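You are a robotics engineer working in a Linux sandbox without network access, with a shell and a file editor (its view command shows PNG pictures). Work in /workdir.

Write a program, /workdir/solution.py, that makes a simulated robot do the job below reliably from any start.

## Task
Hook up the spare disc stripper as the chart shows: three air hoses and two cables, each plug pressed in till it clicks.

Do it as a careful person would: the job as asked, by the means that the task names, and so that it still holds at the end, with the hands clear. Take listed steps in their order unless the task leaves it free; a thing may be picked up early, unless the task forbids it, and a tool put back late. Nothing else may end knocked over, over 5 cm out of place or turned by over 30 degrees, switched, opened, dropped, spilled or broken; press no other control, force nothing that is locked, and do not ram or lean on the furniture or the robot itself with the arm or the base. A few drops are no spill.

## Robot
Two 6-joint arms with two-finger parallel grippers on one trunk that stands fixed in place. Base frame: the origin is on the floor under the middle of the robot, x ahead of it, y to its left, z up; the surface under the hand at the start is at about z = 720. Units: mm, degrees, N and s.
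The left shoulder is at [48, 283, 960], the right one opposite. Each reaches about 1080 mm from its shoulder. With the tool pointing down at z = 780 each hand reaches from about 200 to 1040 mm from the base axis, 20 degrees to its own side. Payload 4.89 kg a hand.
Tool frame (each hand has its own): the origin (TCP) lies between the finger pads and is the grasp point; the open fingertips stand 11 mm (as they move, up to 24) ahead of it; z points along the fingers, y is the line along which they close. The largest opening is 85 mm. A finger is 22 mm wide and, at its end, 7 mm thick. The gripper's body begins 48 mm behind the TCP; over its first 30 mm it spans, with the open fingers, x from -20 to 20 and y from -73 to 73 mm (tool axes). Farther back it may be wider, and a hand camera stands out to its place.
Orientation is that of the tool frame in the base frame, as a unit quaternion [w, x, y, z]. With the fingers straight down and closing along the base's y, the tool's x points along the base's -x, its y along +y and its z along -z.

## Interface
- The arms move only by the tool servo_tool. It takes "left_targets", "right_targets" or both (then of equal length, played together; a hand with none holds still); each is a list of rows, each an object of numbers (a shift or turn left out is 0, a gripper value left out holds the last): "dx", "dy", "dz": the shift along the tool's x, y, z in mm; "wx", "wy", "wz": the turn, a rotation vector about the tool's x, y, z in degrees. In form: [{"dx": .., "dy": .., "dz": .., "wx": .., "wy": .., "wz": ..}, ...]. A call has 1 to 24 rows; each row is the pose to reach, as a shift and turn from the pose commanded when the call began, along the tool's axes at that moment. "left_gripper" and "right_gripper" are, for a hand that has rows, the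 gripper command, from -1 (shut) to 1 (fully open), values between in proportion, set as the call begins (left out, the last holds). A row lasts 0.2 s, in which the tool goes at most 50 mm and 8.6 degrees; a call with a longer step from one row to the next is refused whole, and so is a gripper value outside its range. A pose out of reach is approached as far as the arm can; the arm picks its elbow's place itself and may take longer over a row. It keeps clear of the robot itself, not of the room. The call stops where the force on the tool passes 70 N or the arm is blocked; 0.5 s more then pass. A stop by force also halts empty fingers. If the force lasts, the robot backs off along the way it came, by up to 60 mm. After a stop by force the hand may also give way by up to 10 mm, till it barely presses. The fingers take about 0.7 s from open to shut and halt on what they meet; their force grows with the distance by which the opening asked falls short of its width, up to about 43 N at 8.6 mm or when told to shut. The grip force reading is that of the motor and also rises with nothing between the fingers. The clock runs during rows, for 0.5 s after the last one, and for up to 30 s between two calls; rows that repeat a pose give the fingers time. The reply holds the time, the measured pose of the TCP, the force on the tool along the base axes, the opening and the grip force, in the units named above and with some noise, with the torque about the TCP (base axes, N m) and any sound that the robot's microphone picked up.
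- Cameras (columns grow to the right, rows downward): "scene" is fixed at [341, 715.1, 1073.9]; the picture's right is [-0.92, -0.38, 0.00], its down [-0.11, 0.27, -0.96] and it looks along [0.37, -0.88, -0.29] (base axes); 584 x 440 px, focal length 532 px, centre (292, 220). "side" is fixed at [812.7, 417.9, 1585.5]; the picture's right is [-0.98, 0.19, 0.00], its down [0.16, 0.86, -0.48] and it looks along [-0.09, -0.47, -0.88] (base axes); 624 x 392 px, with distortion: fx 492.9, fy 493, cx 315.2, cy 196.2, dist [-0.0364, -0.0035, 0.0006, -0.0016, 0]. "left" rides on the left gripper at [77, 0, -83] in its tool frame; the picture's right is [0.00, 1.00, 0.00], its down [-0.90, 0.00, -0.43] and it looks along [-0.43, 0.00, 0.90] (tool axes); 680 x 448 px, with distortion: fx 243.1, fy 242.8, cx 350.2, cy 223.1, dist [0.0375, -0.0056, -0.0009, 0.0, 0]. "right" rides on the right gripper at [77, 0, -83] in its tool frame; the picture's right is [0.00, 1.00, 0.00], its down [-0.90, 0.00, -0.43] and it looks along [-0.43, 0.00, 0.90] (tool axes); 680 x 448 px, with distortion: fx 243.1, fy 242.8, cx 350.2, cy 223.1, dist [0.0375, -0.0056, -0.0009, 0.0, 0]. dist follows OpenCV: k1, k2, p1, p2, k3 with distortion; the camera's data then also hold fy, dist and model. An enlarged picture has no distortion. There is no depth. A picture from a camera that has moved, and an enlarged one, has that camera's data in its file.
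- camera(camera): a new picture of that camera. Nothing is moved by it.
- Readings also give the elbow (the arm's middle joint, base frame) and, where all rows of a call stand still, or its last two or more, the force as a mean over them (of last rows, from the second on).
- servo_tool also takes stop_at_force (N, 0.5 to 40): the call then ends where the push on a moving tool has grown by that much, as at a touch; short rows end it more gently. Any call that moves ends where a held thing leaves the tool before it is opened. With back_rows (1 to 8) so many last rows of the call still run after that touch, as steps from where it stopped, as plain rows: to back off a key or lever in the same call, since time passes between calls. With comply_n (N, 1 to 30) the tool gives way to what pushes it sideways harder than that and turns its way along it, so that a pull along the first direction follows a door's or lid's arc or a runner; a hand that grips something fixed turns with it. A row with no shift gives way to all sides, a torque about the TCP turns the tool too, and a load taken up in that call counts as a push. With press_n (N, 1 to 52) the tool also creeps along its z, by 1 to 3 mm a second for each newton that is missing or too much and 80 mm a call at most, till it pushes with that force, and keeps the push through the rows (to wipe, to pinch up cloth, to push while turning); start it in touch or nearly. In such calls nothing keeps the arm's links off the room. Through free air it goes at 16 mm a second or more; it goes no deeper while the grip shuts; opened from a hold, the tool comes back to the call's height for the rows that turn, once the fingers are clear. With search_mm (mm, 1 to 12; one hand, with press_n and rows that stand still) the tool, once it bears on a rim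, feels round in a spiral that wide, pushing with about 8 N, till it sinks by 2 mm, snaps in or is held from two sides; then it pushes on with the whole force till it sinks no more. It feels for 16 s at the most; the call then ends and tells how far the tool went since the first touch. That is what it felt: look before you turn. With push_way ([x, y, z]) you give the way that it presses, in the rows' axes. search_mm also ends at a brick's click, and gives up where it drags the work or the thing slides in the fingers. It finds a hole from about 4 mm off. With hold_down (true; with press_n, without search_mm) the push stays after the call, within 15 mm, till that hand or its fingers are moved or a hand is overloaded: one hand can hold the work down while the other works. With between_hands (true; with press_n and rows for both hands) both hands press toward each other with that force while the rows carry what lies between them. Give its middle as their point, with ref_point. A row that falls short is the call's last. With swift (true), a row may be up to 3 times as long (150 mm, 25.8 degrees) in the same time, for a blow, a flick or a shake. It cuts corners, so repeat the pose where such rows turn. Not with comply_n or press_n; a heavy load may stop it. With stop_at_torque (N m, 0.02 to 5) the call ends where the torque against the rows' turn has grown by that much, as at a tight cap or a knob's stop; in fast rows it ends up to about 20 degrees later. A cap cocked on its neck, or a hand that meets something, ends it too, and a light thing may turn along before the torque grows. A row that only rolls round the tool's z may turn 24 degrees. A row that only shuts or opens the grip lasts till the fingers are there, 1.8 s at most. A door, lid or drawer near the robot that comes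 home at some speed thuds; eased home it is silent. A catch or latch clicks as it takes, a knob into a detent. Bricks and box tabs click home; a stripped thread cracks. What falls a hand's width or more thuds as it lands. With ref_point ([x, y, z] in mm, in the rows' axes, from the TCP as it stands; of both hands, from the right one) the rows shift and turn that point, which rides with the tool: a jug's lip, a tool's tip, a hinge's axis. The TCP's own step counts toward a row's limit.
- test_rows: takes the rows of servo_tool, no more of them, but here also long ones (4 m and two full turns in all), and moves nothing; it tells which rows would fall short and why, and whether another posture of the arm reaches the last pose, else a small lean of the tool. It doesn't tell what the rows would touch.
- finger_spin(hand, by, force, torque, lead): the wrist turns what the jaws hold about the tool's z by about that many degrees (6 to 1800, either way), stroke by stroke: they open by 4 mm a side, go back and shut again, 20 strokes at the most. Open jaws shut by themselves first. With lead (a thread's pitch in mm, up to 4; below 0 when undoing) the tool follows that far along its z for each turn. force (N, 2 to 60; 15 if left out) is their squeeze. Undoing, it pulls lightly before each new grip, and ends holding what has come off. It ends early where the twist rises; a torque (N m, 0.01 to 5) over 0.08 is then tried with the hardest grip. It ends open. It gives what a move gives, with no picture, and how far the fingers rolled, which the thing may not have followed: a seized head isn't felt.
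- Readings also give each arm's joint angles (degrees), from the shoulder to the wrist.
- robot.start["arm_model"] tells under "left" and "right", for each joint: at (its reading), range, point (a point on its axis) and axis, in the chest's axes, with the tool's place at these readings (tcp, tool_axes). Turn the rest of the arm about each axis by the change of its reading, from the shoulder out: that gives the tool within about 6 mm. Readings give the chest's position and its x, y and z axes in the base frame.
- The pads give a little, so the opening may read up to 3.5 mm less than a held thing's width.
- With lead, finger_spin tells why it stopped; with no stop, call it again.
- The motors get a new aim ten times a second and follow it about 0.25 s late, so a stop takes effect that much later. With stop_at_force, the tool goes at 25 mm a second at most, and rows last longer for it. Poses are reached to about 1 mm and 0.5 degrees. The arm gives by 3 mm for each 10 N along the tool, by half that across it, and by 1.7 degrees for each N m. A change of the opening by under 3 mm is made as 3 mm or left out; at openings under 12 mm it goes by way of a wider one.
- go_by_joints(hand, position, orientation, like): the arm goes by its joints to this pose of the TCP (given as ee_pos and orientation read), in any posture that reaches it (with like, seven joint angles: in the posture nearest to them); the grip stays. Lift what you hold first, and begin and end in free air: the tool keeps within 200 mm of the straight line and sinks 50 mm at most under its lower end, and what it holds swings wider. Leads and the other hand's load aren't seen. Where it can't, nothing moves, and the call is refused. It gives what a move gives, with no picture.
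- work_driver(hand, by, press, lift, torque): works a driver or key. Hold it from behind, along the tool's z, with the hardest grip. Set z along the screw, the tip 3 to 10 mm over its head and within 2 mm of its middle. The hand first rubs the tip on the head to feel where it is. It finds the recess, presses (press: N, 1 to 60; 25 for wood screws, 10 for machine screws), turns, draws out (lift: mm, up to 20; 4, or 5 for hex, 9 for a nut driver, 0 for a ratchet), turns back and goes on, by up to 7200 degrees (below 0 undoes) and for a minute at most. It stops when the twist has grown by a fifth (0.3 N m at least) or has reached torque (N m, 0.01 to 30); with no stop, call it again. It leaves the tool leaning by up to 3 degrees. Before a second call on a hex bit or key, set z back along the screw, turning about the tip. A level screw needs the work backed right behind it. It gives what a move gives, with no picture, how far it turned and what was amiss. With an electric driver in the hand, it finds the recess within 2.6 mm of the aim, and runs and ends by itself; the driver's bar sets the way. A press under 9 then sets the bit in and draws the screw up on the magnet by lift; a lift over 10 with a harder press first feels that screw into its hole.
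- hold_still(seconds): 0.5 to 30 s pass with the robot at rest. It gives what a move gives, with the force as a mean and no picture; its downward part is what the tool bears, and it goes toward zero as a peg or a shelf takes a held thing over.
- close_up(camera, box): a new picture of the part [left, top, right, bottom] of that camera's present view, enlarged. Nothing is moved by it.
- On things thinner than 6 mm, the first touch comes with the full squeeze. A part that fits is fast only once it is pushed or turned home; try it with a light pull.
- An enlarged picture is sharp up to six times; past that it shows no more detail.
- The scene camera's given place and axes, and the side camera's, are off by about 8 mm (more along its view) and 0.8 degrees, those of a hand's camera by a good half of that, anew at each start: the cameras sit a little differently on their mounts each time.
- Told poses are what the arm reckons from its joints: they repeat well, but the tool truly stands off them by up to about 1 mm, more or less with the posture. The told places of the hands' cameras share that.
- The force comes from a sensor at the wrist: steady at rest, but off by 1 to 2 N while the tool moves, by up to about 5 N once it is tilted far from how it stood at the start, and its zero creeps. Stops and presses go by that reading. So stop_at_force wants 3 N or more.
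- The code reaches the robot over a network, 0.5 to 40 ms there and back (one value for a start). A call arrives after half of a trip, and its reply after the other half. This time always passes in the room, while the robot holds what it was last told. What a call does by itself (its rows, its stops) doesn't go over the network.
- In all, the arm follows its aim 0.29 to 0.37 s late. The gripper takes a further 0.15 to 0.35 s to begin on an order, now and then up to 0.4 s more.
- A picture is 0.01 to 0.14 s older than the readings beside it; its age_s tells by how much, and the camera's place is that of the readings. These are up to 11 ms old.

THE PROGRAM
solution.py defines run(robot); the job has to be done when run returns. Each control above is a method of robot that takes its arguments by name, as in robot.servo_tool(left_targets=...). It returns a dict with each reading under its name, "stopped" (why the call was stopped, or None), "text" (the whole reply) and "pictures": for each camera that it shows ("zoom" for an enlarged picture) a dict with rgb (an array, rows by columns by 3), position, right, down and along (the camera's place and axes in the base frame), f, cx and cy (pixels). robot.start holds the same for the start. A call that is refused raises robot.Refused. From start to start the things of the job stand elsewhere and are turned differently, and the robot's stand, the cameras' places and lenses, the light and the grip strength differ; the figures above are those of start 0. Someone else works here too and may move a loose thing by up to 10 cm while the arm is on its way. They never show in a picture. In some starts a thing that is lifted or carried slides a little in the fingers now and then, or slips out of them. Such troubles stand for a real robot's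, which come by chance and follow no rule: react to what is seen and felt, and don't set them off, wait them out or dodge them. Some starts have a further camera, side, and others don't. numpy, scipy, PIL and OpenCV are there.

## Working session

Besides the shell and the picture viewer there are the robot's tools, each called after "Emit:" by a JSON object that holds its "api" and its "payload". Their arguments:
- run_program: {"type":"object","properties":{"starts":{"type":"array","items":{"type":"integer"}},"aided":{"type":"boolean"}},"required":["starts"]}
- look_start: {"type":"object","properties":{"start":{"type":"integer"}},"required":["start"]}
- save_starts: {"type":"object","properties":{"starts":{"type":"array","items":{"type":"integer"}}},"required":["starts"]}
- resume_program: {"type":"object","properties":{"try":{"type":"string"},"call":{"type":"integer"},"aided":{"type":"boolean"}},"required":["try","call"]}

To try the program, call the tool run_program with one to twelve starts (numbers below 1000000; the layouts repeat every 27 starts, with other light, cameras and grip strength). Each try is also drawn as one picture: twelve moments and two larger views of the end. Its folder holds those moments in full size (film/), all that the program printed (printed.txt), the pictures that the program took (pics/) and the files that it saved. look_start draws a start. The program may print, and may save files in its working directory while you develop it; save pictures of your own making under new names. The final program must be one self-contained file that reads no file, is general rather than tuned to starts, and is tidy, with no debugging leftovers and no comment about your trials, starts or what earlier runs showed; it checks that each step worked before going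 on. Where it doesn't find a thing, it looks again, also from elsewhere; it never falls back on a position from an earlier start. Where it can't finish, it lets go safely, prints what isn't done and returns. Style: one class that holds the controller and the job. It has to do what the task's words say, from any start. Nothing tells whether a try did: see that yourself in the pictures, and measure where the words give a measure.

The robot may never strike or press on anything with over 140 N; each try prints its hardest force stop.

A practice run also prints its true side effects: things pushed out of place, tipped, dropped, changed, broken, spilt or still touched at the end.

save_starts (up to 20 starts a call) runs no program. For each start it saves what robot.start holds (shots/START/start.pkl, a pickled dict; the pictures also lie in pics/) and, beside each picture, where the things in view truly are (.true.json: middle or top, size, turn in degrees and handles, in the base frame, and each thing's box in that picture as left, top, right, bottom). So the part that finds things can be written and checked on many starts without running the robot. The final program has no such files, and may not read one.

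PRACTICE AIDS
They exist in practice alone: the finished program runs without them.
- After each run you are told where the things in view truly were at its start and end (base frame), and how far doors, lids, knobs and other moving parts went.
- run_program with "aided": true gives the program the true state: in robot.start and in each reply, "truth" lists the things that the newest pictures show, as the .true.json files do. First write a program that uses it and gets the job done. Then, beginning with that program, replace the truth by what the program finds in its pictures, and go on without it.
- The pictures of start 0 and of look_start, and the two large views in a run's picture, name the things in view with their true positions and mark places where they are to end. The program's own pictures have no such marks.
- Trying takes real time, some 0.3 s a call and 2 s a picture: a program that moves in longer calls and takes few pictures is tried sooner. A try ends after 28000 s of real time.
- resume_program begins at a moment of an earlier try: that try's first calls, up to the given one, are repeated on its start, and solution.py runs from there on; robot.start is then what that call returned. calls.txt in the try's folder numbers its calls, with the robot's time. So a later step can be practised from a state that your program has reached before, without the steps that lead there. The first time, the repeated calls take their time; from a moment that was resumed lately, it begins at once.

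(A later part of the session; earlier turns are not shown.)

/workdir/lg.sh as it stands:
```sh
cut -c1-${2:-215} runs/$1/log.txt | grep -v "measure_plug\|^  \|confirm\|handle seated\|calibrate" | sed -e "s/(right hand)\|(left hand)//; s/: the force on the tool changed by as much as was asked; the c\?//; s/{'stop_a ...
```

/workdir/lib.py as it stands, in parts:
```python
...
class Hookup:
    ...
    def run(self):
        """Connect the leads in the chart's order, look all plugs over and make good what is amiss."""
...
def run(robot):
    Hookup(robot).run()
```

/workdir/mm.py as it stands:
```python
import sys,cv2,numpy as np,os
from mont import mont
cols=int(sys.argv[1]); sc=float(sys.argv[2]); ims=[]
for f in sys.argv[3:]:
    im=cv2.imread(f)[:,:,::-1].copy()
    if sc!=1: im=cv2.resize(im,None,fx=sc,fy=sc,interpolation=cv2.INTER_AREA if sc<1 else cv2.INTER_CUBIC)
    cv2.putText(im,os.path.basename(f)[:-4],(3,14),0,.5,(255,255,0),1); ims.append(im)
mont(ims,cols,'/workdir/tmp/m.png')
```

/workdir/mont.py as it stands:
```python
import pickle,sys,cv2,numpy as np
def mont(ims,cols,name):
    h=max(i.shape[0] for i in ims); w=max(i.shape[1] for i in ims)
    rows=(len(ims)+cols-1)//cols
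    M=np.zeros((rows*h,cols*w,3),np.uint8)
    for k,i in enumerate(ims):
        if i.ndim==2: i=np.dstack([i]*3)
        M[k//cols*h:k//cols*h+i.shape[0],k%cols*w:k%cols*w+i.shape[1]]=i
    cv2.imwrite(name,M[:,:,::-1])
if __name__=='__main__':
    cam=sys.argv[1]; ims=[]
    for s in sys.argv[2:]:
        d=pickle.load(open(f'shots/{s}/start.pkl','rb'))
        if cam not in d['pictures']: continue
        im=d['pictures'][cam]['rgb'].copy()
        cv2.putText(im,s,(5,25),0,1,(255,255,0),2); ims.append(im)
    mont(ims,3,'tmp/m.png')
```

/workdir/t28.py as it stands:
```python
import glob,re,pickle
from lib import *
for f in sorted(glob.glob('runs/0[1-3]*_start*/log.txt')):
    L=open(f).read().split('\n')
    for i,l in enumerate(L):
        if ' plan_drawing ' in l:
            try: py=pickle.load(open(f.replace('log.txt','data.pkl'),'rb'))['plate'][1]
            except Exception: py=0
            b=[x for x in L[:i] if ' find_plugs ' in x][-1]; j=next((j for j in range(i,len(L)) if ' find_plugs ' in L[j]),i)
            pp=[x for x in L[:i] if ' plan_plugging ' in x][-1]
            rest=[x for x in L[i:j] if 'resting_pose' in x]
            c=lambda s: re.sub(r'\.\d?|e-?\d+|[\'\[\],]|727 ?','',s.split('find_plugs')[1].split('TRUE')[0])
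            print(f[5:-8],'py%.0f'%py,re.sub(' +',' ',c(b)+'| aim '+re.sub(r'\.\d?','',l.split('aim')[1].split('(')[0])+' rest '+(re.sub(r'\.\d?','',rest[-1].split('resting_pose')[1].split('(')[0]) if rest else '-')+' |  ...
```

Emit:
{"api": "run_program", "payload": {"starts": [344421,423509,428232,691796,285103,226894,236708,5856,12114,680794], "aided": true}}

```text
start 344421: the program ran to its end; ended at 646 s after 383 calls; force stops 0; side effects: none; picture: runs/050_start344421/film.png
truly, at the start (base frame, mm): blue hose middle [592.0, 68.0, 723.0]; blue hose plug middle [602.0, 238.0, 728.0], turned -4.0 degrees; blue hose plug middle [581.0, -102.0, 728.0], turned 177.0 degrees; red hose middle [791.0, 99.0, 723.0]; red hose plug middle [783.0, 284.0, 728.0], turned -177.0 degrees; red hose plug middle [799.0, -86.0, 728.0], turned -23.0 degrees; green hose middle [826.0, 194.0, 723.0]; green hose plug middle [869.0, 374.0, 728.0], turned 167.0 degrees; green hose plug middle [785.0, 14.0, 728.0], turned -24.0 degrees; grey cable middle [917.0, 30.0, 726.0]; grey cable plug middle [991.0, 209.0, 728.0], turned 155.0 degrees; grey cable plug middle [881.0, -161.0, 728.0], turned -8.0 degrees; yellow cable middle [923.0, 135.0, 724.0]; yellow cable plug middle [902.0, 288.0, 728.0], turned -173.0 degrees; yellow cable plug middle [961.0, -15.0, 728.0], turned 15.0 degrees
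truly, at the end (base frame, mm): blue hose middle [722.0, 249.0, 778.0]; blue hose plug middle [676.0, 300.0, 757.0], turned -76.0 degrees; blue hose plug middle [698.0, 224.0, 763.0], turned 179.0 degrees; red hose middle [735.0, 112.0, 770.0]; red hose plug middle [698.0, 182.0, 763.0], turned -42.0 degrees; red hose plug middle [698.0, 18.0, 765.0], turned -178.0 degrees; green hose middle [737.0, 59.0, 785.0]; green hose plug middle [698.0, 140.0, 763.0], turned 80.0 degrees; green hose plug middle [698.0, -28.0, 765.0], turned 2.0 degrees; grey cable middle [716.0, -12.0, 855.0]; grey cable plug middle [698.0, 96.0, 763.0], turned -29.0 degrees; grey cable plug middle [698.0, -102.0, 761.0], turned -164.0 degrees; yellow cable middle [676.0, -154.0, 812.0]; yellow cable plug middle [698.0, -215.0, 790.0], turned -6.0 degrees; yellow cable plug middle [698.0, -148.0, 761.0], turned -85.0 degrees
All ten plugs are home.

start 423509: the program ran to its end; ended at 698 s after 403 calls; force stops 0; side effects: none; picture: runs/050_start423509/film.png
truly, at the start (base frame, mm): blue hose middle [584.0, 38.0, 723.0]; blue hose plug middle [578.0, 208.0, 728.0], turned 2.0 degrees; blue hose plug middle [591.0, -132.0, 728.0], turned -178.0 degrees; red hose middle [781.0, 8.0, 723.0]; red hose plug middle [780.0, 194.0, 728.0], turned -178.0 degrees; red hose plug middle [779.0, -177.0, 728.0], turned 0.0 degrees; green hose middle [876.0, 23.0, 723.0]; green hose plug middle [847.0, 202.0, 728.0], turned -176.0 degrees; green hose plug middle [961.0, -140.0, 728.0], turned 37.0 degrees; grey cable middle [857.0, -43.0, 726.0]; grey cable plug middle [884.0, 150.0, 728.0], turned 175.0 degrees; grey cable plug middle [839.0, -238.0, 728.0],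 turned -4.0 degrees; yellow cable middle [916.0, 105.0, 723.0]; yellow cable plug middle [902.0, 259.0, 728.0], turned -172.0 degrees; yellow cable plug middle [931.0, -50.0, 728.0], turned -8.0 degrees
truly, at the end (base frame, mm): blue hose middle [663.0, 193.0, 772.0]; blue hose plug middle [698.0, 174.0, 763.0], turned 8.0 degrees; blue hose plug middle [676.0, 250.0, 757.0], turned 134.0 degrees; red hose middle [742.0, 39.0, 784.0]; red hose plug middle [698.0, 132.0, 763.0], turned -1.0 degrees; red hose plug middle [698.0, -32.0, 765.0], turned 165.0 degrees; green hose middle [747.0, -8.0, 822.0]; green hose plug middle [698.0, 90.0, 763.0], turned -44.0 degrees; green hose plug middle [698.0, -78.0, 765.0], turned -164.0 degrees; grey cable middle [741.0, -61.0, 836.0]; grey cable plug middle [698.0, 46.0, 763.0], turned -57.0 degrees; grey cable plug middle [698.0, -152.0, 761.0], turned -136.0 degrees; yellow cable middle [712.0, -230.0, 861.0]; yellow cable plug middle [698.0, -198.0, 761.0], turned -61.0 degrees; yellow cable plug middle [698.0, -265.0, 790.0], turned 180.0 degrees
All ten plugs are home.

start 428232: the program ran to its end; ended at 1191 s after 656 calls; force stops 0; side effects: none; picture: runs/050_start428232/film.png
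truly, at the start (base frame, mm): blue hose middle [593.0, 116.0, 723.0]; blue hose plug middle [586.0, 286.0, 728.0], turned 2.0 degrees; blue hose plug middle [596.0, -54.0, 728.0], turned -180.0 degrees; red hose middle [745.0, -3.0, 726.0]; red hose plug middle [609.0, 12.0, 733.0], turned 116.0 degrees; red hose plug middle [782.0, -156.0, 728.0], turned -178.0 degrees; green hose middle [795.0, 134.0, 723.0]; green hose plug middle [800.0, 319.0, 728.0], turned -179.0 degrees; green hose plug middle [781.0, -50.0, 728.0], turned -13.0 degrees; grey cable middle [910.0, 11.0, 723.0]; grey cable plug middle [863.0, 201.0, 728.0], turned -165.0 degrees; grey cable plug middle [956.0, -178.0, 728.0], turned -161.0 degrees; yellow cable middle [951.0, 161.0, 723.0]; yellow cable plug middle [949.0, 316.0, 728.0], turned -177.0 degrees; yellow cable plug middle [953.0, 6.0, 728.0], turned -8.0 degrees
truly, at the end (base frame, mm): blue hose middle [680.0, 240.0, 771.0]; blue hose plug middle [698.0, 224.0, 763.0], turned 15.0 degrees; blue hose plug middle [676.0, 300.0, 757.0], turned -178.0 degrees; red hose middle [728.0, 109.0, 770.0]; red hose plug middle [698.0, 182.0, 763.0], turned 131.0 degrees; red hose plug middle [698.0, 18.0, 765.0], turned -74.0 degrees; green hose middle [718.0, 66.0, 790.0]; green hose plug middle [698.0, 140.0, 763.0], turned 177.0 degrees; green hose plug middle [698.0, -28.0, 765.0], turned 116.0 degrees; grey cable middle [704.0, 2.0, 856.0]; grey cable plug middle [698.0, 96.0, 763.0], turned 152.0 degrees; grey cable plug middle [698.0, -102.0, 761.0], turned 47.0 degrees; yellow cable middle [681.0, -153.0, 811.0]; yellow cable plug middle [698.0, -215.0, 790.0], turned -6.0 degrees; yellow cable plug middle [698.0, -148.0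, 761.0], turned -135.0 degrees
All ten plugs are home.

start 691796: the program ran to its end; ended at 1593 s after 926 calls; force stops 1, the hardest at 70 N; side effects: none; picture: runs/050_start691796/film.png
truly, at the start (base frame, mm): blue hose middle [583.0, 13.0, 723.0]; blue hose plug middle [584.0, 183.0, 728.0], turned -1.0 degrees; blue hose plug middle [582.0, -157.0, 728.0], turned 180.0 degrees; red hose middle [790.0, -70.0, 723.0]; red hose plug middle [773.0, 113.0, 728.0], turned 1.0 degrees; red hose plug middle [806.0, -252.0, 728.0], turned -179.0 degrees; green hose middle [818.0, 74.0, 723.0]; green hose plug middle [821.0, 246.0, 728.0], turned 159.0 degrees; green hose plug middle [851.0, -103.0, 728.0], turned 3.0 degrees; grey cable middle [798.0, 71.0, 728.0]; grey cable plug middle [874.0, 249.0, 728.0], turned 150.0 degrees; grey cable plug middle [773.0, -121.0, 728.0], turned -2.0 degrees; yellow cable middle [959.0, 84.0, 723.0]; yellow cable plug middle [957.0, 239.0, 728.0], turned -177.0 degrees; yellow cable plug middle [961.0, -71.0, 728.0], turned -8.0 degrees
truly, at the end (base frame, mm): blue hose middle [669.0, 178.0, 775.0]; blue hose plug middle [698.0, 174.0, 763.0], turned 14.0 degrees; blue hose plug middle [676.0, 250.0, 757.0], turned 166.0 degrees; red hose middle [732.0, 22.0, 806.0]; red hose plug middle [698.0, 131.0, 763.0], turned -75.0 degrees; red hose plug middle [698.0, -32.0, 765.0], turned 166.0 degrees; green hose middle [745.0, -11.0, 801.0]; green hose plug middle [698.0, 90.0, 763.0], turned -15.0 degrees; green hose plug middle [698.0, -78.0, 765.0], turned -172.0 degrees; grey cable middle [725.0, -41.0, 848.0]; grey cable plug middle [698.0, 46.0, 763.0], turned -13.0 degrees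; grey cable plug middle [698.0, -152.0, 761.0], turned -133.0 degrees; yellow cable middle [721.0, -225.0, 857.0]; yellow cable plug middle [698.0, -198.0, 761.0], turned 7.0 degrees; yellow cable plug middle [698.0, -265.0, 790.0], turned -177.0 degrees
All ten plugs are home.

start 285103: the program ran to its end; ended at 710 s after 423 calls; force stops 0; side effects: none; picture: runs/050_start285103/film.png
truly, at the start (base frame, mm): blue hose middle [597.0, 141.0, 723.0]; blue hose plug middle [593.0, 311.0, 728.0], turned 1.0 degrees; blue hose plug middle [600.0, -28.0, 728.0], turned -179.0 degrees; red hose middle [782.0, 88.0, 723.0]; red hose plug middle [782.0, 273.0, 728.0], turned -180.0 degrees; red hose plug middle [782.0, -97.0, 728.0], turned -1.0 degrees; green hose middle [867.0, 187.0, 723.0]; green hose plug middle [893.0, 370.0, 728.0], turned 175.0 degrees; green hose plug middle [857.0, 2.0, 728.0], turned -176.0 degrees; grey cable middle [887.0, 15.0, 723.0]; grey cable plug middle [906.0, 209.0, 728.0], turned 180.0 degrees; grey cable plug middle [859.0, -178.0, 728.0], turned -7.0 degrees; yellow cable middle [949.0, 169.0, 723.0]; yellow cable plug middle [946.0, 324.0, 728.0], turned -177.0 degrees; yellow cable plug middle [952.0, 14.0, 728.0], turned -8.0 degrees
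truly, at the end (base frame, mm): blue hose middle [656.0, 286.0, 774.0]; blue hose plug middle [698.0, 274.0, 763.0], turned 4.0 degrees; blue hose plug middle [676.0, 350.0, 757.0], turned 88.0 degrees; red hose middle [739.0, 139.0, 781.0]; red hose plug middle [698.0, 232.0, 763.0], turned -1.0 degrees; red hose plug middle [698.0, 68.0, 765.0], turned 150.0 degrees; green hose middle [745.0, 96.0, 791.0]; green hose plug middle [698.0, 190.0, 763.0], turned -1.0 degrees; green hose plug middle [698.0, 22.0, 765.0], turned 165.0 degrees; grey cable middle [724.0, 44.0, 852.0]; grey cable plug middle [698.0, 146.0, 763.0], turned 12.0 degrees; grey cable plug middle [698.0, -52.0, 761.0], turned -164.0 degrees; yellow cable middle [715.0, -128.0, 860.0]; yellow cable plug middle [698.0, -98.0, 761.0], turned 10.0 degrees; yellow cable plug middle [698.0, -165.0, 790.0], turned 178.0 degrees; primed test piece middle [615.0, -850.0, 734.0], turned -90.0 degrees
All ten plugs are home.

start 226894: the program ran to its end; ended at 991 s after 546 calls; force stops 0; side effects: none; picture: runs/050_start226894/film.png
truly, at the start (base frame, mm): blue hose middle [569.0, 41.0, 723.0]; blue hose plug middle [564.0, 210.0, 728.0], turned 1.0 degrees; blue hose plug middle [572.0, -129.0, 728.0], turned -178.0 degrees; red hose middle [797.0, 20.0, 723.0]; red hose plug middle [786.0, 206.0, 728.0], turned -78.0 degrees; red hose plug middle [806.0, -166.0, 728.0], turned -23.0 degrees; green hose middle [885.0, -81.0, 723.0]; green hose plug middle [842.0, 100.0, 728.0], turned -42.0 degrees; green hose plug middle [920.0, -263.0, 728.0], turned -117.0 degrees; grey cable middle [841.0, -108.0, 727.0]; grey cable plug middle [903.0, -217.0, 728.0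], turned -1.0 degrees; grey cable plug middle [774.0, -206.0, 728.0], turned 3.0 degrees; yellow cable middle [882.0, 42.0, 723.0]; yellow cable plug middle [863.0, 195.0, 728.0], turned -167.0 degrees; yellow cable plug middle [913.0, -111.0, 728.0], turned 16.0 degrees
truly, at the end (base frame, mm): blue hose middle [664.0, 140.0, 773.0]; blue hose plug middle [698.0, 124.0, 763.0], turned 4.0 degrees; blue hose plug middle [676.0, 200.0, 757.0], turned 139.0 degrees; red hose middle [743.0, -12.0, 776.0]; red hose plug middle [698.0, 82.0, 763.0], turned -45.0 degrees; red hose plug middle [698.0, -82.0, 765.0], turned 170.0 degrees; green hose middle [743.0, -43.0, 781.0]; green hose plug middle [698.0, 40.0, 763.0], turned 1.0 degrees; green hose plug middle [698.0, -128.0, 765.0], turned -107.0 degrees; grey cable middle [713.0, -102.0, 855.0]; grey cable plug middle [698.0, -202.0, 761.0], turned 44.0 degrees; grey cable plug middle [698.0, -4.0, 763.0], turned -152.0 degrees; yellow cable middle [708.0, -281.0, 862.0]; yellow cable plug middle [698.0, -248.0, 761.0], turned -10.0 degrees; yellow cable plug middle [697.0, -315.0, 790.0], turned -136.0 degrees
All ten plugs are home.

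start 236708: the program ran to its end; ended at 707 s after 409 calls; force stops 0; side effects: none; picture: runs/050_start236708/film.png
truly, at the start (base frame, mm): blue hose middle [574.0, -67.0, 723.0]; blue hose plug middle [583.0, 102.0, 728.0], turned -4.0 degrees; blue hose plug middle [564.0, -237.0, 728.0], turned 177.0 degrees; red hose middle [792.0, -34.0, 723.0]; red hose plug middle [800.0, 151.0, 728.0], turned -4.0 degrees; red hose plug middle [780.0, -219.0, 728.0], turned 177.0 degrees; green hose middle [822.0, 40.0, 723.0]; green hose plug middle [815.0, 225.0, 728.0], turned -177.0 degrees; green hose plug middle [828.0, -145.0, 728.0], turned -177.0 degrees; grey cable middle [823.0, -226.0, 723.0]; grey cable plug middle [813.0, -31.0, 728.0], turned -175.0 degrees; grey cable plug middle [832.0, -421.0, 728.0], turned -173.0 degrees; yellow cable middle [922.0, -90.0, 723.0]; yellow cable plug middle [935.0, 64.0, 728.0], turned 177.0 degrees; yellow cable plug middle [909.0, -245.0, 728.0], turned -14.0 degrees
truly, at the end (base frame, mm): blue hose middle [681.0, 70.0, 783.0]; blue hose plug middle [698.0, 74.0, 763.0], turned 2.0 degrees; blue hose plug middle [676.0, 150.0, 757.0], turned 165.0 degrees; red hose middle [694.0, -58.0, 788.0]; red hose plug middle [698.0, -132.0, 765.0], turned 11.0 degrees; red hose plug middle [698.0, 32.0, 763.0], turned -76.0 degrees; green hose middle [738.0, -101.0, 779.0]; green hose plug middle [698.0, -10.0, 763.0], turned -18.0 degrees; green hose plug middle [698.0, -178.0, 765.0], turned 178.0 degrees; grey cable middle [716.0, -166.0, 853.0]; grey cable plug middle [698.0, -54.0, 763.0], turned -11.0 degrees; grey cable plug middle [698.0, -252.0, 761.0], turned 148.0 degrees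; yellow cable middle [679.0, -303.0, 810.0]; yellow cable plug middle [698.0, -365.0, 790.0], turned 1.0 degrees; yellow cable plug middle [698.0, -298.0, 761.0], turned -116.0 degrees
All ten plugs are home.

start 5856: the program ran to its end; ended at 542 s after 317 calls; force stops 0; side effects: none; picture: runs/050_start5856/film.png
truly, at the start (base frame, mm): blue hose middle [571.0, -34.0, 723.0]; blue hose plug middle [586.0, 135.0, 728.0], turned -5.0 degrees; blue hose plug middle [556.0, -204.0, 728.0], turned 175.0 degrees; red hose middle [792.0, -185.0, 723.0]; red hose plug middle [782.0, -1.0, 728.0], turned -177.0 degrees; red hose plug middle [802.0, -370.0, 728.0], turned 2.0 degrees; green hose middle [836.0, -118.0, 723.0]; green hose plug middle [838.0, 67.0, 728.0], turned 180.0 degrees; green hose plug middle [833.0, -303.0, 728.0], turned -180.0 degrees; grey cable middle [872.0, -58.0, 723.0]; grey cable plug middle [877.0, 137.0, 728.0], turned -180.0 degrees; grey cable plug middle [866.0, -253.0, 728.0], turned -176.0 degrees; yellow cable middle [939.0, -100.0, 723.0]; yellow cable plug middle [948.0, 55.0, 728.0], turned 179.0 degrees; yellow cable plug middle [931.0, -255.0, 728.0], turned -12.0 degrees
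truly, at the end (base frame, mm): blue hose middle [682.0, 68.0, 785.0]; blue hose plug middle [698.0, 74.0, 763.0], turned 3.0 degrees; blue hose plug middle [676.0, 150.0, 757.0], turned 136.0 degrees; red hose middle [742.0, -61.0, 787.0]; red hose plug middle [698.0, 32.0, 763.0], turned -46.0 degrees; red hose plug middle [698.0, -132.0, 765.0], turned 179.0 degrees; green hose middle [746.0, -103.0, 792.0]; green hose plug middle [698.0, -10.0, 763.0], turned -18.0 degrees; green hose plug middle [698.0, -178.0, 765.0], turned -180.0 degrees; grey cable middle [718.0, -157.0, 855.0]; grey cable plug middle [698.0, -54.0, 763.0], turned 17.0 degrees; grey cable plug middle [698.0, -252.0, 761.0], turned -179.0 degrees; yellow cable middle [682.0, -303.0, 810.0]; yellow cable plug middle [698.0, -365.0, 790.0], turned -8.0 degrees; yellow cable plug middle [698.0, -298.0, 761.0], turned -154.0 degrees
All ten plugs are home.

start 12114: the program ran to its end; ended at 617 s after 365 calls; force stops 0; side effects: none; picture: runs/050_start12114/film.png
truly, at the start (base frame, mm): blue hose middle [569.0, -53.0, 723.0]; blue hose plug middle [577.0, 117.0, 728.0], turned -3.0 degrees; blue hose plug middle [562.0, -223.0, 728.0], turned 178.0 degrees; red hose middle [828.0, -138.0, 723.0]; red hose plug middle [850.0, 45.0, 728.0], turned 173.0 degrees; red hose plug middle [805.0, -322.0, 728.0], turned -8.0 degrees; green hose middle [821.0, 38.0, 723.0]; green hose plug middle [866.0, 217.0, 728.0], turned 166.0 degrees; green hose plug middle [775.0, -141.0, 728.0], turned 167.0 degrees; grey cable middle [865.0, -44.0, 723.0]; grey cable plug middle [875.0, 151.0, 728.0], turned 179.0 degrees; grey cable plug middle [855.0, -238.0, 728.0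], turned -178.0 degrees; yellow cable middle [924.0, -55.0, 723.0]; yellow cable plug middle [919.0, 100.0, 728.0], turned -176.0 degrees; yellow cable plug middle [930.0, -210.0, 728.0], turned -7.0 degrees
truly, at the end (base frame, mm): blue hose middle [682.0, 119.0, 781.0]; blue hose plug middle [698.0, 124.0, 763.0], turned 1.0 degrees; blue hose plug middle [676.0, 200.0, 757.0], turned 166.0 degrees; red hose middle [736.0, -7.0, 775.0]; red hose plug middle [698.0, 82.0, 763.0], turned -45.0 degrees; red hose plug middle [698.0, -82.0, 765.0], turned -180.0 degrees; green hose middle [704.0, -44.0, 784.0]; green hose plug middle [698.0, -128.0, 765.0], turned 3.0 degrees; green hose plug middle [698.0, 40.0, 763.0], turned -13.0 degrees; grey cable middle [714.0, -109.0, 856.0]; grey cable plug middle [698.0, -4.0, 763.0], turned 18.0 degrees; grey cable plug middle [698.0, -202.0, 761.0], turned 166.0 degrees; yellow cable middle [719.0, -284.0, 856.0]; yellow cable plug middle [698.0, -315.0, 790.0], turned -7.0 degrees; yellow cable plug middle [698.0, -248.0, 761.0], turned 131.0 degrees
All ten plugs are home.

start 680794: the program ran to its end; ended at 841 s after 476 calls; force stops 0; side effects: none; picture: runs/050_start680794/film.png
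truly, at the start (base frame, mm): blue hose middle [597.0, -113.0, 723.0]; blue hose plug middle [602.0, 57.0, 728.0], turned -1.0 degrees; blue hose plug middle [598.0, -284.0, 728.0], turned -177.0 degrees; red hose middle [807.0, -143.0, 723.0]; red hose plug middle [804.0, 42.0, 728.0], turned -177.0 degrees; red hose plug middle [813.0, -328.0, 728.0], turned 1.0 degrees; green hose middle [824.0, 76.0, 725.0]; green hose plug middle [818.0, 249.0, 728.0], turned 8.0 degrees; green hose plug middle [736.0, 8.0, 750.0], turned 44.0 degrees; grey cable middle [899.0, -21.0, 732.0]; grey cable plug middle [883.0, 171.0, 728.0], turned -163.0 degrees; grey cable plug middle [863.0, -210.0, 728.0], turned -23.0 degrees; yellow cable middle [906.0, -98.0, 723.0]; yellow cable plug middle [908.0, 57.0, 728.0], turned -7.0 degrees; yellow cable plug middle [904.0, -253.0, 728.0], turned -37.0 degrees
truly, at the end (base frame, mm): blue hose middle [701.0, 146.0, 788.0]; blue hose plug middle [676.0, 200.0, 757.0], turned -152.0 degrees; blue hose plug middle [698.0, 124.0, 763.0], turned 164.0 degrees; red hose middle [738.0, -24.0, 797.0]; red hose plug middle [698.0, 82.0, 763.0], turned -30.0 degrees; red hose plug middle [698.0, -82.0, 765.0], turned -165.0 degrees; green hose middle [738.0, -32.0, 808.0]; green hose plug middle [698.0, 40.0, 763.0], turned 157.0 degrees; green hose plug middle [698.0, -128.0, 765.0], turned 72.0 degrees; grey cable middle [709.0, -97.0, 856.0]; grey cable plug middle [698.0, -4.0, 763.0], turned -119.0 degrees; grey cable plug middle [698.0, -202.0, 761.0], turned -14.0 degrees; yellow cable middle [713.0, -279.0, 861.0]; yellow cable plug middle [698.0, -248.0, 761.0], turned -1.0 degrees; yellow cable plug middle [698.0, -315.0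, 790.0], turned -178.0 degrees
All ten plugs are home.
```

```bash
cd /workdir && python3 t28.py | grep ^050; python3 hic.py 050_start691796 | grep -v "plan_plugging None" | sed 's/ held \[[^]]*\]//; s/ wrist \[[^]]*\]//; s/TRUE.*//; s/{.stop_at_force.: /F/' | cut -c1-125
```

```text
== 050_start691796
[155 c104] find_plugs red 1 ['[773.9 133.2 727.9] h98 e0'] 
[155 c104] plan_shifting left [773.9 133.2 727.9] h98 e0 -> None lean 90 open 22 cost 42 
[203 c132] servo left {} [840.1 135.6 748.4] [-0.2 -3.7 0.1] open 5.2 row 1 (left hand): the force on the tool passed its lim
[191 c125] plan_plugging left [849.3 154.5 727.9] h66 e0 -> A lean 45 open 22 cost 5 
[205 c132] pick False open 5.2 
[339 c213] insert False off [0.2 0.6 4.2] 
[350 c218] sweep (-22 28) 
[361 c225] insert False off [-1.2 -0.4 4.8] 
[373 c230] sweep (16 -45) 
[466 c315] find_plugs grey 1 [] 
[466 c315] find_plugs grey 1 [] 
[466 c315] plan_shifting None 
[480 c320] servo right {} [681.2 -151.5 812.7] [1.7 4.1 0.1] open 15.2 None ['heard: pop']
[483 c320] unplug ('OUT') True 
[552 c336] inspect {} ['A' 'AIR' 'B' 'OPEN' 'P' 'SHUT'] 
[603 c369] plan_plugging left [793.4 -63.9 734.8] h-121 e23 -> OUT lean 53 open 22 cost 10 
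[614 c372] pick False open 22 
[625 c380] find_plugs grey 1 ['[842.1 -45.1 733.5] h-14 e21'] 
[625 c380] plan_shifting right [842.1 -45.1 733.5] h-14 e21 -> None lean 105 open 22 cost 12 
[664 c400] find_plugs grey 1 ['[859.7 -83.8 734.4] h-23 e23'] 
[664 c400] plan_shifting right [859.7 -83.8 734.4] h-23 e23 -> None lean 105 open 22 cost 11 
[702 c420] find_plugs grey 1 ['[816.3 -81. 734.1] h-150 e22'] 
[702 c420] plan_shifting right [816.3 -81. 734.1] h-150 e22 -> None lean 105 open 22 cost 11 
[738 c439] find_plugs grey 1 ['[ 821.7 -106.7 727.9] h-162 e0'] 
[738 c439] plan_shifting right [ 821.7 -106.7 727.9] h-162 e0 -> None lean 90 open 22 cost 8 
[773 c458] find_plugs grey 1 ['[ 799.6 -109.8 731.2] h-159 e11'] 
[773 c458] plan_shifting right [ 799.6 -109.8 731.2] h-159 e11 -> None lean 105 open 22 cost 11 
[807 c477] find_plugs grey 1 ['[ 851.8 -177.8 727.9] h-140 e0'] 
[807 c477] plan_shifting right [ 851.8 -177.8 727.9] h-140 e0 -> None lean 90 open 22 cost 9 
[844 c496] find_plugs grey 1 ['[826.5 -90.4 727.9] h-162 e0'] 
[844 c496] plan_shifting right [826.5 -90.4 727.9] h-162 e0 -> None lean 90 open 22 cost 8 
[861 c506] servo right F8} [844.3 -97.9 789.8] [0.5 0.2 0.1] open 0 row 6 (right hand): the held thing left the tool []
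[863 c506] haul FAILED 
[872 c514] find_plugs grey 1 ['[841.8 -72.1 727.9] h-155 e0'] 
[872 c514] plan_shifting right [841.8 -72.1 727.9] h-155 e0 -> None lean 90 open 22 cost 8 
[908 c533] find_plugs grey 1 ['[826.4 -69. 734.1] h-146 e21'] 
[908 c533] plan_shifting right [826.4 -69. 734.1] h-146 e21 -> None lean 105 open 22 cost 11 
[944 c552] find_plugs grey 1 ['[828.9 -99.5 727.9] h-158 e0'] 
[944 c552] plan_shifting right [828.9 -99.5 727.9] h-158 e0 -> None lean 90 open 22 cost 88 
[972 c566] servo right {} [697.5 -170.7 950] [1.2 0.3 0.9] open 26.8 None ['heard: thud']
[980 c573] find_plugs yellow 2 ['[932.2 242.5 727.9] h96 e0' '[986.2 -62.6 727.9] h-75 e0'] 
[980 c573] plan_shifting left [932.2 242.5 727.9] h96 e0 -> None lean 90 open 22 cost 30 
[1063 c619] find_plugs yellow 1 ['[835.9 -80.9 732.7] h69 e-26'] 
[1063 c619] plan_shifting left [835.9 -80.9 732.7] h69 e-26 -> None lean 90 open 22 cost 116 
[1099 c638] find_plugs yellow 1 ['[830.9 -93.2 727.9] h76 e-14'] 
[1099 c638] plan_shifting right [830.9 -93.2 727.9] h76 e-14 -> None lean 90 open 22 cost 158 
[1185 c689] inspect {} ['A' 'AIR' 'B' 'COIL' 'EYE' 'IN' 'OPEN' 'P' 'SHUT'] 
[1188 c693] find_plugs grey 1 ['[750.8 332.5 727.9] h40 e0'] 
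[1188 c693] plan_shifting left [750.8 332.5 727.9] h40 e0 -> None lean -90 open 22 cost 81 
[1221 c711] find_plugs grey 1 ['[858. 278.1 727.9] h6 e0'] 
[1221 c711] plan_shifting left [858. 278.1 727.9] h6 e0 -> None lean -90 open 22 cost 58 
[1251 c729] find_plugs grey 1 ['[895.7 244.9 727.9] h-11 e0'] 
[1251 c729] plan_shifting left [895.7 244.9 727.9] h-11 e0 -> None lean -90 open 22 cost 59 
[1283 c747] find_plugs grey 1 ['[843.8 288.6 727.9] h12 e0'] 
[1283 c747] plan_shifting left [843.8 288.6 727.9] h12 e0 -> None lean -90 open 22 cost 59 
[1314 c765] find_plugs grey 1 ['[895.7 243.7 727.9] h-13 e0'] 
[1314 c765] plan_shifting left [895.7 243.7 727.9] h-13 e0 -> None lean -90 open 22 cost 99 
[1346 c783] find_plugs grey 1 ['[843.6 289.2 727.9] h10 e0'] 
[1346 c783] plan_shifting left [843.6 289.2 727.9] h10 e0 -> None lean -90 open 22 cost 99 
[1378 c801] find_plugs grey 1 ['[895.4 243.1 727.9] h-15 e0'] 
[1378 c801] plan_shifting left [895.4 243.1 727.9] h-15 e0 -> None lean -90 open 22 cost 139 
[1409 c819] find_plugs grey 1 ['[843.4 290.3 727.9] h10 e0'] 
[1409 c819] plan_shifting left [843.4 290.3 727.9] h10 e0 -> None lean -90 open 22 cost 139 
[1441 c837] find_plugs grey 1 ['[895.2 243.4 727.9] h-16 e0'] 
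[1441 c837] plan_shifting left [895.2 243.4 727.9] h-16 e0 -> None lean -90 open 22 cost 179 
[1474 c855] find_plugs grey 1 ['[843.7 289.2 727.9] h10 e0'] 
[1474 c855] plan_shifting left [843.7 289.2 727.9] h10 e0 -> None lean -90 open 22 cost 179 
[1489 c865] servo left F8} [881.7 251.6 773.5] [1.6 -0.2 0.2] open 0 row 11 (left hand): the held thing left the tool []
[1494 c865] haul FAILED 
[1503 c872] find_plugs grey 1 ['[860.4 275.8 727.9] h4 e0'] 
[1503 c872] plan_shifting left [860.4 275.8 727.9] h4 e0 -> None lean -90 open 22 cost 101 
[1593 c926] END [] real 1827
```

```bash
cd /workdir && sh lg.sh 050_start691796 230 | awk '/c2[6-9][0-9]\]|c3[0-9][0-9]\]|c4[0-5][0-9]\]|c69[0-9]\]|c7[0-4][0-9]\]/' | uniq -f2 | cut -c1-185
```

```text
[429 c263] servo right {} [677.3 -152.2 779.1] [3.9 6.2 13.5] open 15.2 None ['heard: snap']
[432 c264] insert True off [-0.5 -0.5 -0.7] 
[466 c315] find_plugs grey 1 [] TRUE [([706 160 763] -80 75) ([698 -152 761] -168 0)] 
[466 c315] plan_plugging None 
[466 c315] plan_shifting None 
[480 c320] servo right {} [681.2 -151.5 812.7] [1.7 4.1 0.1] open 15.2 None ['heard: pop']
[483 c320] unplug ('OUT',) True 
[510 c322] resting_pose [ 821.7 -243.1 745.4] cost 39 
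[544 c328] lay_down done 
[544 c328] lay_out done 
[548 c330] measure_standing red [698.3 132.5 754.1] 0.3 
[548 c331] measure_standing blue [676.5 250.5 748.1] 0 
[548 c332] measure_standing green [698.2 90.5 754.1] -0.4 
[548 c333] measure_standing green [698. -77.5 756.1] -0.7 
[548 c334] measure_standing blue [698.4 174.5 754.1] -0 
[548 c335] measure_standing red [698. -31.5 756.1] -0.8 
[552 c336] inspect {} ['A' 'AIR' 'B' 'OPEN' 'P' 'SHUT'] 
[552 c336] reseat ({},) 
[554 c342] find_plugs grey 2 ['[905.3 33.1 727.9] h8 e0' '[ 785. -237.3 727.9] h-151 e0'] TRUE [([906 32 728] 98 90) ([786 -238 728] -63 88)] 
[554 c342] plan_plugging left [905.3 33.1 727.9] h8 e0 -> COIL held [ 3.7 0. 26.9] lean 53 wrist [0 0 1] open 22 cost 5 
[574 c351] pick True open 15.2 
[574 c352] look_in_hand [ 3.3 -0.9 26.8] lean 53.3 open 15.2 base [906.3 35.4 773. ] tilt 90.3 TRUE [([905 34 772] 96 90) ([786 -238 728] -63 88)] 
[583 c355] look_in_hand [ 2.1 0.2 26.6] lean 53.5 open 15.2 base [698.7 47.8 796.2] tilt 0.4 TRUE [([699 47 796] -12 1) ([794 -65 735] -47 114)] 
[590 c360] servo left {} [677.5 46.4 780.1] [-1.3 -4.2 15.6] open 15.2 None ['heard: snap']
[594 c361] insert True off [-0.3 0.1 -0.3] 
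[603 c369] find_plugs grey 1 ['[793.4 -63.9 734.8] h-121 e23'] TRUE [([698 46 763] -12 0) ([794 -65 735] -46 114)] 
[603 c369] plan_plugging left [793.4 -63.9 734.8] h-121 e23 -> OUT held [ 3.7 0. 26.9] lean 53 wrist [0.13 0.38 0.92] open 22 cost 10 
[614 c372] pick False open 22 
[625 c380] find_plugs grey 1 ['[842.1 -45.1 733.5] h-14 e21'] TRUE [([698 46 763] -12 0) ([842 -46 734] -61 111)] 
[625 c380] plan_plugging None 
[625 c380] resting_pose [853.5 -91.3 748. ] cost 48 
[625 c380] resting_pose [891.2 185.6 748. ] cost 386 
[625 c380] plan_shifting right [842.1 -45.1 733.5] h-14 e21 -> None held [11.1 0. 17.2] lean 105 wrist [-0.35 0.08 0.93] open 22 cost 12 
[646 c389] pick True open 15.2 
[646 c390] look_in_hand [10.9 -0.5 17. ] lean 105.4 open 15.2 base [827.4 -41. 776.6] tilt 111.6 TRUE [([698 46 763] -12 0) ([827 -41 776] -59 111)] 
[646 c390] resting_pose [853.4 -91.9 747.8] cost 48 
[660 c395] lay_down done 
[664 c400] find_plugs grey 1 ['[859.7 -83.8 734.4] h-23 e23'] TRUE [([698 46 763] -12 0) ([860 -85 735] -48 114)] 
[664 c400] plan_plugging None 
[664 c400] resting_pose [ 865.4 -139.4 748. ] cost 47 
[664 c400] resting_pose [891.2 185.6 748. ] cost 400 
[664 c400] plan_shifting right [859.7 -83.8 734.4] h-23 e23 -> None held [11.1 0. 17.2] lean 105 wrist [-0.37 0.15 0.92] open 22 cost 11 
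[684 c409] pick True open 15.2 
[684 c410] look_in_hand [10.9 -0.1 17.9] lean 104.5 open 15.2 base [843.4 -76.3 775.5] tilt 112.9 TRUE [([698 46 763] -12 0) ([843 -76 775] -48 113)] 
[684 c410] resting_pose [ 865.6 -139.5 748.5] cost 47 
[698 c415] lay_down done 
[702 c420] find_plugs grey 1 ['[816.3 -81. 734.1] h-150 e22'] TRUE [([698 46 763] -12 0) ([816 -82 734] -58 112)] 
[702 c420] plan_plugging None 
[702 c420] resting_pose [ 853.5 -115.3 748. ] cost 46 
[702 c420] resting_pose [830.6 220.1 748.3] cost 417 
[702 c420] resting_pose [ 832.6 -165.7 746.7] cost 58 
[702 c420] plan_shifting right [816.3 -81. 734.1] h-150 e22 -> None held [11.1 0. 17.2] lean 105 wrist [0.32 0.19 0.93] open 22 cost 11 
[719 c428] pick True open 15.6 
[719 c429] look_in_hand [11.6 -0.3 16.3] lean 105.2 open 15.6 base [830.4 -72. 776. ] tilt 112.1 TRUE [([698 46 763] -12 0) ([831 -72 776] -58 112)] 
[719 c429] resting_pose [ 852.7 -115.1 747.3] cost 46 
[734 c434] lay_down done 
[738 c439] find_plugs grey 1 ['[ 821.7 -106.7 727.9] h-162 e0'] TRUE [([698 46 763] -13 0) ([822 -108 728] -72 90)] 
[738 c439] plan_plugging None 
[738 c439] resting_pose [ 828. -157.7 746. ] cost 47 
[738 c439] resting_pose [891.2 185.6 748. ] cost 412 
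[738 c439] plan_shifting right [ 821.7 -106.7 727.9] h-162 e0 -> None held [11.6 0. 17.5] lean 90 wrist [0 0 1] open 22 cost 8 
[755 c447] pick True open 15.2 
[755 c448] look_in_hand [12.8 0.5 17.7] lean 91.4 open 15.2 base [ 820.3 -106.4 772.9] tilt 91.6 TRUE [([698 46 763] -13 0) ([821 -107 773] -71 92)] 
[755 c448] resting_pose [ 828. -156.7 746.5] cost 47 
[769 c453] lay_down done 
[773 c458] find_plugs grey 1 ['[ 799.6 -109.8 731.2] h-159 e11'] TRUE [([698 46 763] -13 0) ([800 -111 731] -65 101)] 
[773 c458] plan_plugging None 
[773 c458] resting_pose [ 830.7 -162.3 748. ] cost 49 
[773 c458] resting_pose [830.6 220.1 748.3] cost 429 
[773 c458] plan_shifting right [ 799.6 -109.8 731.2] h-159 e11 -> None held [11.1 0. 17.2] lean 105 wrist [0.18 0.07 0.98] open 22 cost 11 
[1188 c693] find_plugs grey 1 ['[750.8 332.5 727.9] h40 e0'] TRUE [([698 46 763] -13 0) ([750 332 728] 130 89)] 
[1188 c693] plan_plugging None 
[1188 c693] resting_pose [828.7 278.2 750. ] cost 457 
[1188 c693] resting_pose [848.5 282.1 750. ] cost 319 
[1188 c693] plan_shifting left [750.8 332.5 727.9] h40 e0 -> None held [-11.6 0. 21.5] lean -90 wrist [0 0 1] open 22 cost 81 
[1204 c701] pick True open 15.6 
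[1204 c702] look_in_hand [-11.9 0. 22.3] lean -89.8 open 15.6 base [750.5 332. 772.2] tilt 89.5 TRUE [([698 46 763] -13 0) ([750 331 772] 129 89)] 
[1204 c702] resting_pose [848.1 282.1 750.8] cost 319 
[1218 c707] lay_down done 
[1221 c711] find_plugs grey 1 ['[858. 278.1 727.9] h6 e0'] TRUE [([698 46 763] -13 0) ([858 277 728] 96 90)] 
[1221 c711] plan_plugging None 
[1221 c711] resting_pose [886.2 248.4 746. ] cost 304 
[1221 c711] plan_shifting left [858. 278.1 727.9] h6 e0 -> None held [-11.6 0. 17.5] lean -90 wrist [0 0 1] open 22 cost 58 
[1236 c719] pick True open 14.8 
[1236 c720] look_in_hand [-11.7 -0.1 18. ] lean -90.8 open 14.8 base [857.7 278.2 772.1] tilt 90.8 TRUE [([698 46 763] -13 0) ([857 278 773] 96 90)] 
[1236 c720] resting_pose [886.4 248.4 746.6] cost 304 
[1248 c725] lay_down done 
[1251 c729] find_plugs grey 1 ['[895.7 244.9 727.9] h-11 e0'] TRUE [([698 46 763] -13 0) ([895 244 728] 79 90)] 
[1251 c729] plan_plugging None 
[1251 c729] resting_pose [836.5 294.1 746. ] cost 305 
[1251 c729] plan_shifting left [895.7 244.9 727.9] h-11 e0 -> None held [-11.6 0. 17.5] lean -90 wrist [0 0 1] open 22 cost 59 
[1268 c737] pick True open 15.2 
[1268 c738] look_in_hand [-12.4 0.3 18.8] lean -90.4 open 15.2 base [896.2 244.6 771.2] tilt 90.7 TRUE [([698 46 763] -13 0) ([896 244 772] 78 90)] 
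[1268 c738] resting_pose [835.7 294.1 747.4] cost 305 
[1280 c743] lay_down done 
[1283 c747] find_plugs grey 1 ['[843.8 288.6 727.9] h12 e0'] TRUE [([698 46 763] -13 0) ([843 288 728] 102 90)] 
[1283 c747] plan_plugging None 
[1283 c747] resting_pose [886.2 248.4 746. ] cost 310 
[1283 c747] plan_shifting left [843.8 288.6 727.9] h12 e0 -> None held [-11.6 0. 17.5] lean -90 wrist [0 0 1] open 22 cost 59 
```

```bash
cd /workdir && ls runs/050_start691796/v{12[5-9],13[0-2],29?,30?,31?,36?,37?,41?,42?}.png 2>/dev/null | sed 's/.*\///' | tr '\n' ' '
```

```text
v125.png v128.png v131.png v290.png v291.png v292.png v293.png v294.png v295.png v296.png v297.png v299.png v300.png v301.png v302.png v303.png v304.png v306.png v307.png v308.png v309.png v310.png v311.png v312.png v313.png v314.png v315.png v366.png v367.png v368.png v369.png v372.png v377.png v378.png v379.png v410.png v417.png v418.png v419.png v420.png v423.png v426.png v429.png 
```

```bash
cd /workdir && sh lg.sh 050_start691796 230 | awk '/c2[45][0-9]\]/' | cut -c1-200; cd runs/050_start691796; python3 - <<'EOF'
import subprocess
subprocess.run(['python3','mm.py','3','0.8']+[f'runs/050_start691796/v{n}.png' for n in (128,131,366,367,377,378,417,418,436)],cwd='/workdir')
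EOF
```

```text
[392 c245] find_plugs grey 2 ['[775.1 168.3 731.3] h24 e-24' '[811.4 -41. 728.7] h-32 e-10'] TRUE [([775 167 733] 176 65) ([811 -42 729] 23 80)] 
[392 c245] plan_plugging right [811.4 -41. 728.7] h-32 e-10 -> OUT held [ 3.7 0. 26.9] lean 53 wrist [0.2 -0.02 0.98] open 22 cost 13 
[413 c254] pick True open 15.2 
[413 c255] look_in_hand [ 3.3 -0.6 26.8] lean 53.5 open 15.2 base [820.6 -42.4 772.1] tilt 80.3 TRUE [([775 167 733] 174 64) ([821 -43 773] 27 80)] 
[422 c258] look_in_hand [ 3.7 0.1 27.1] lean 53.6 open 15.2 base [ 697.7 -151.2 791.8] tilt 0.2 TRUE [([705 158 766] -94 66) ([698 -152 792] -168 1)] 
```

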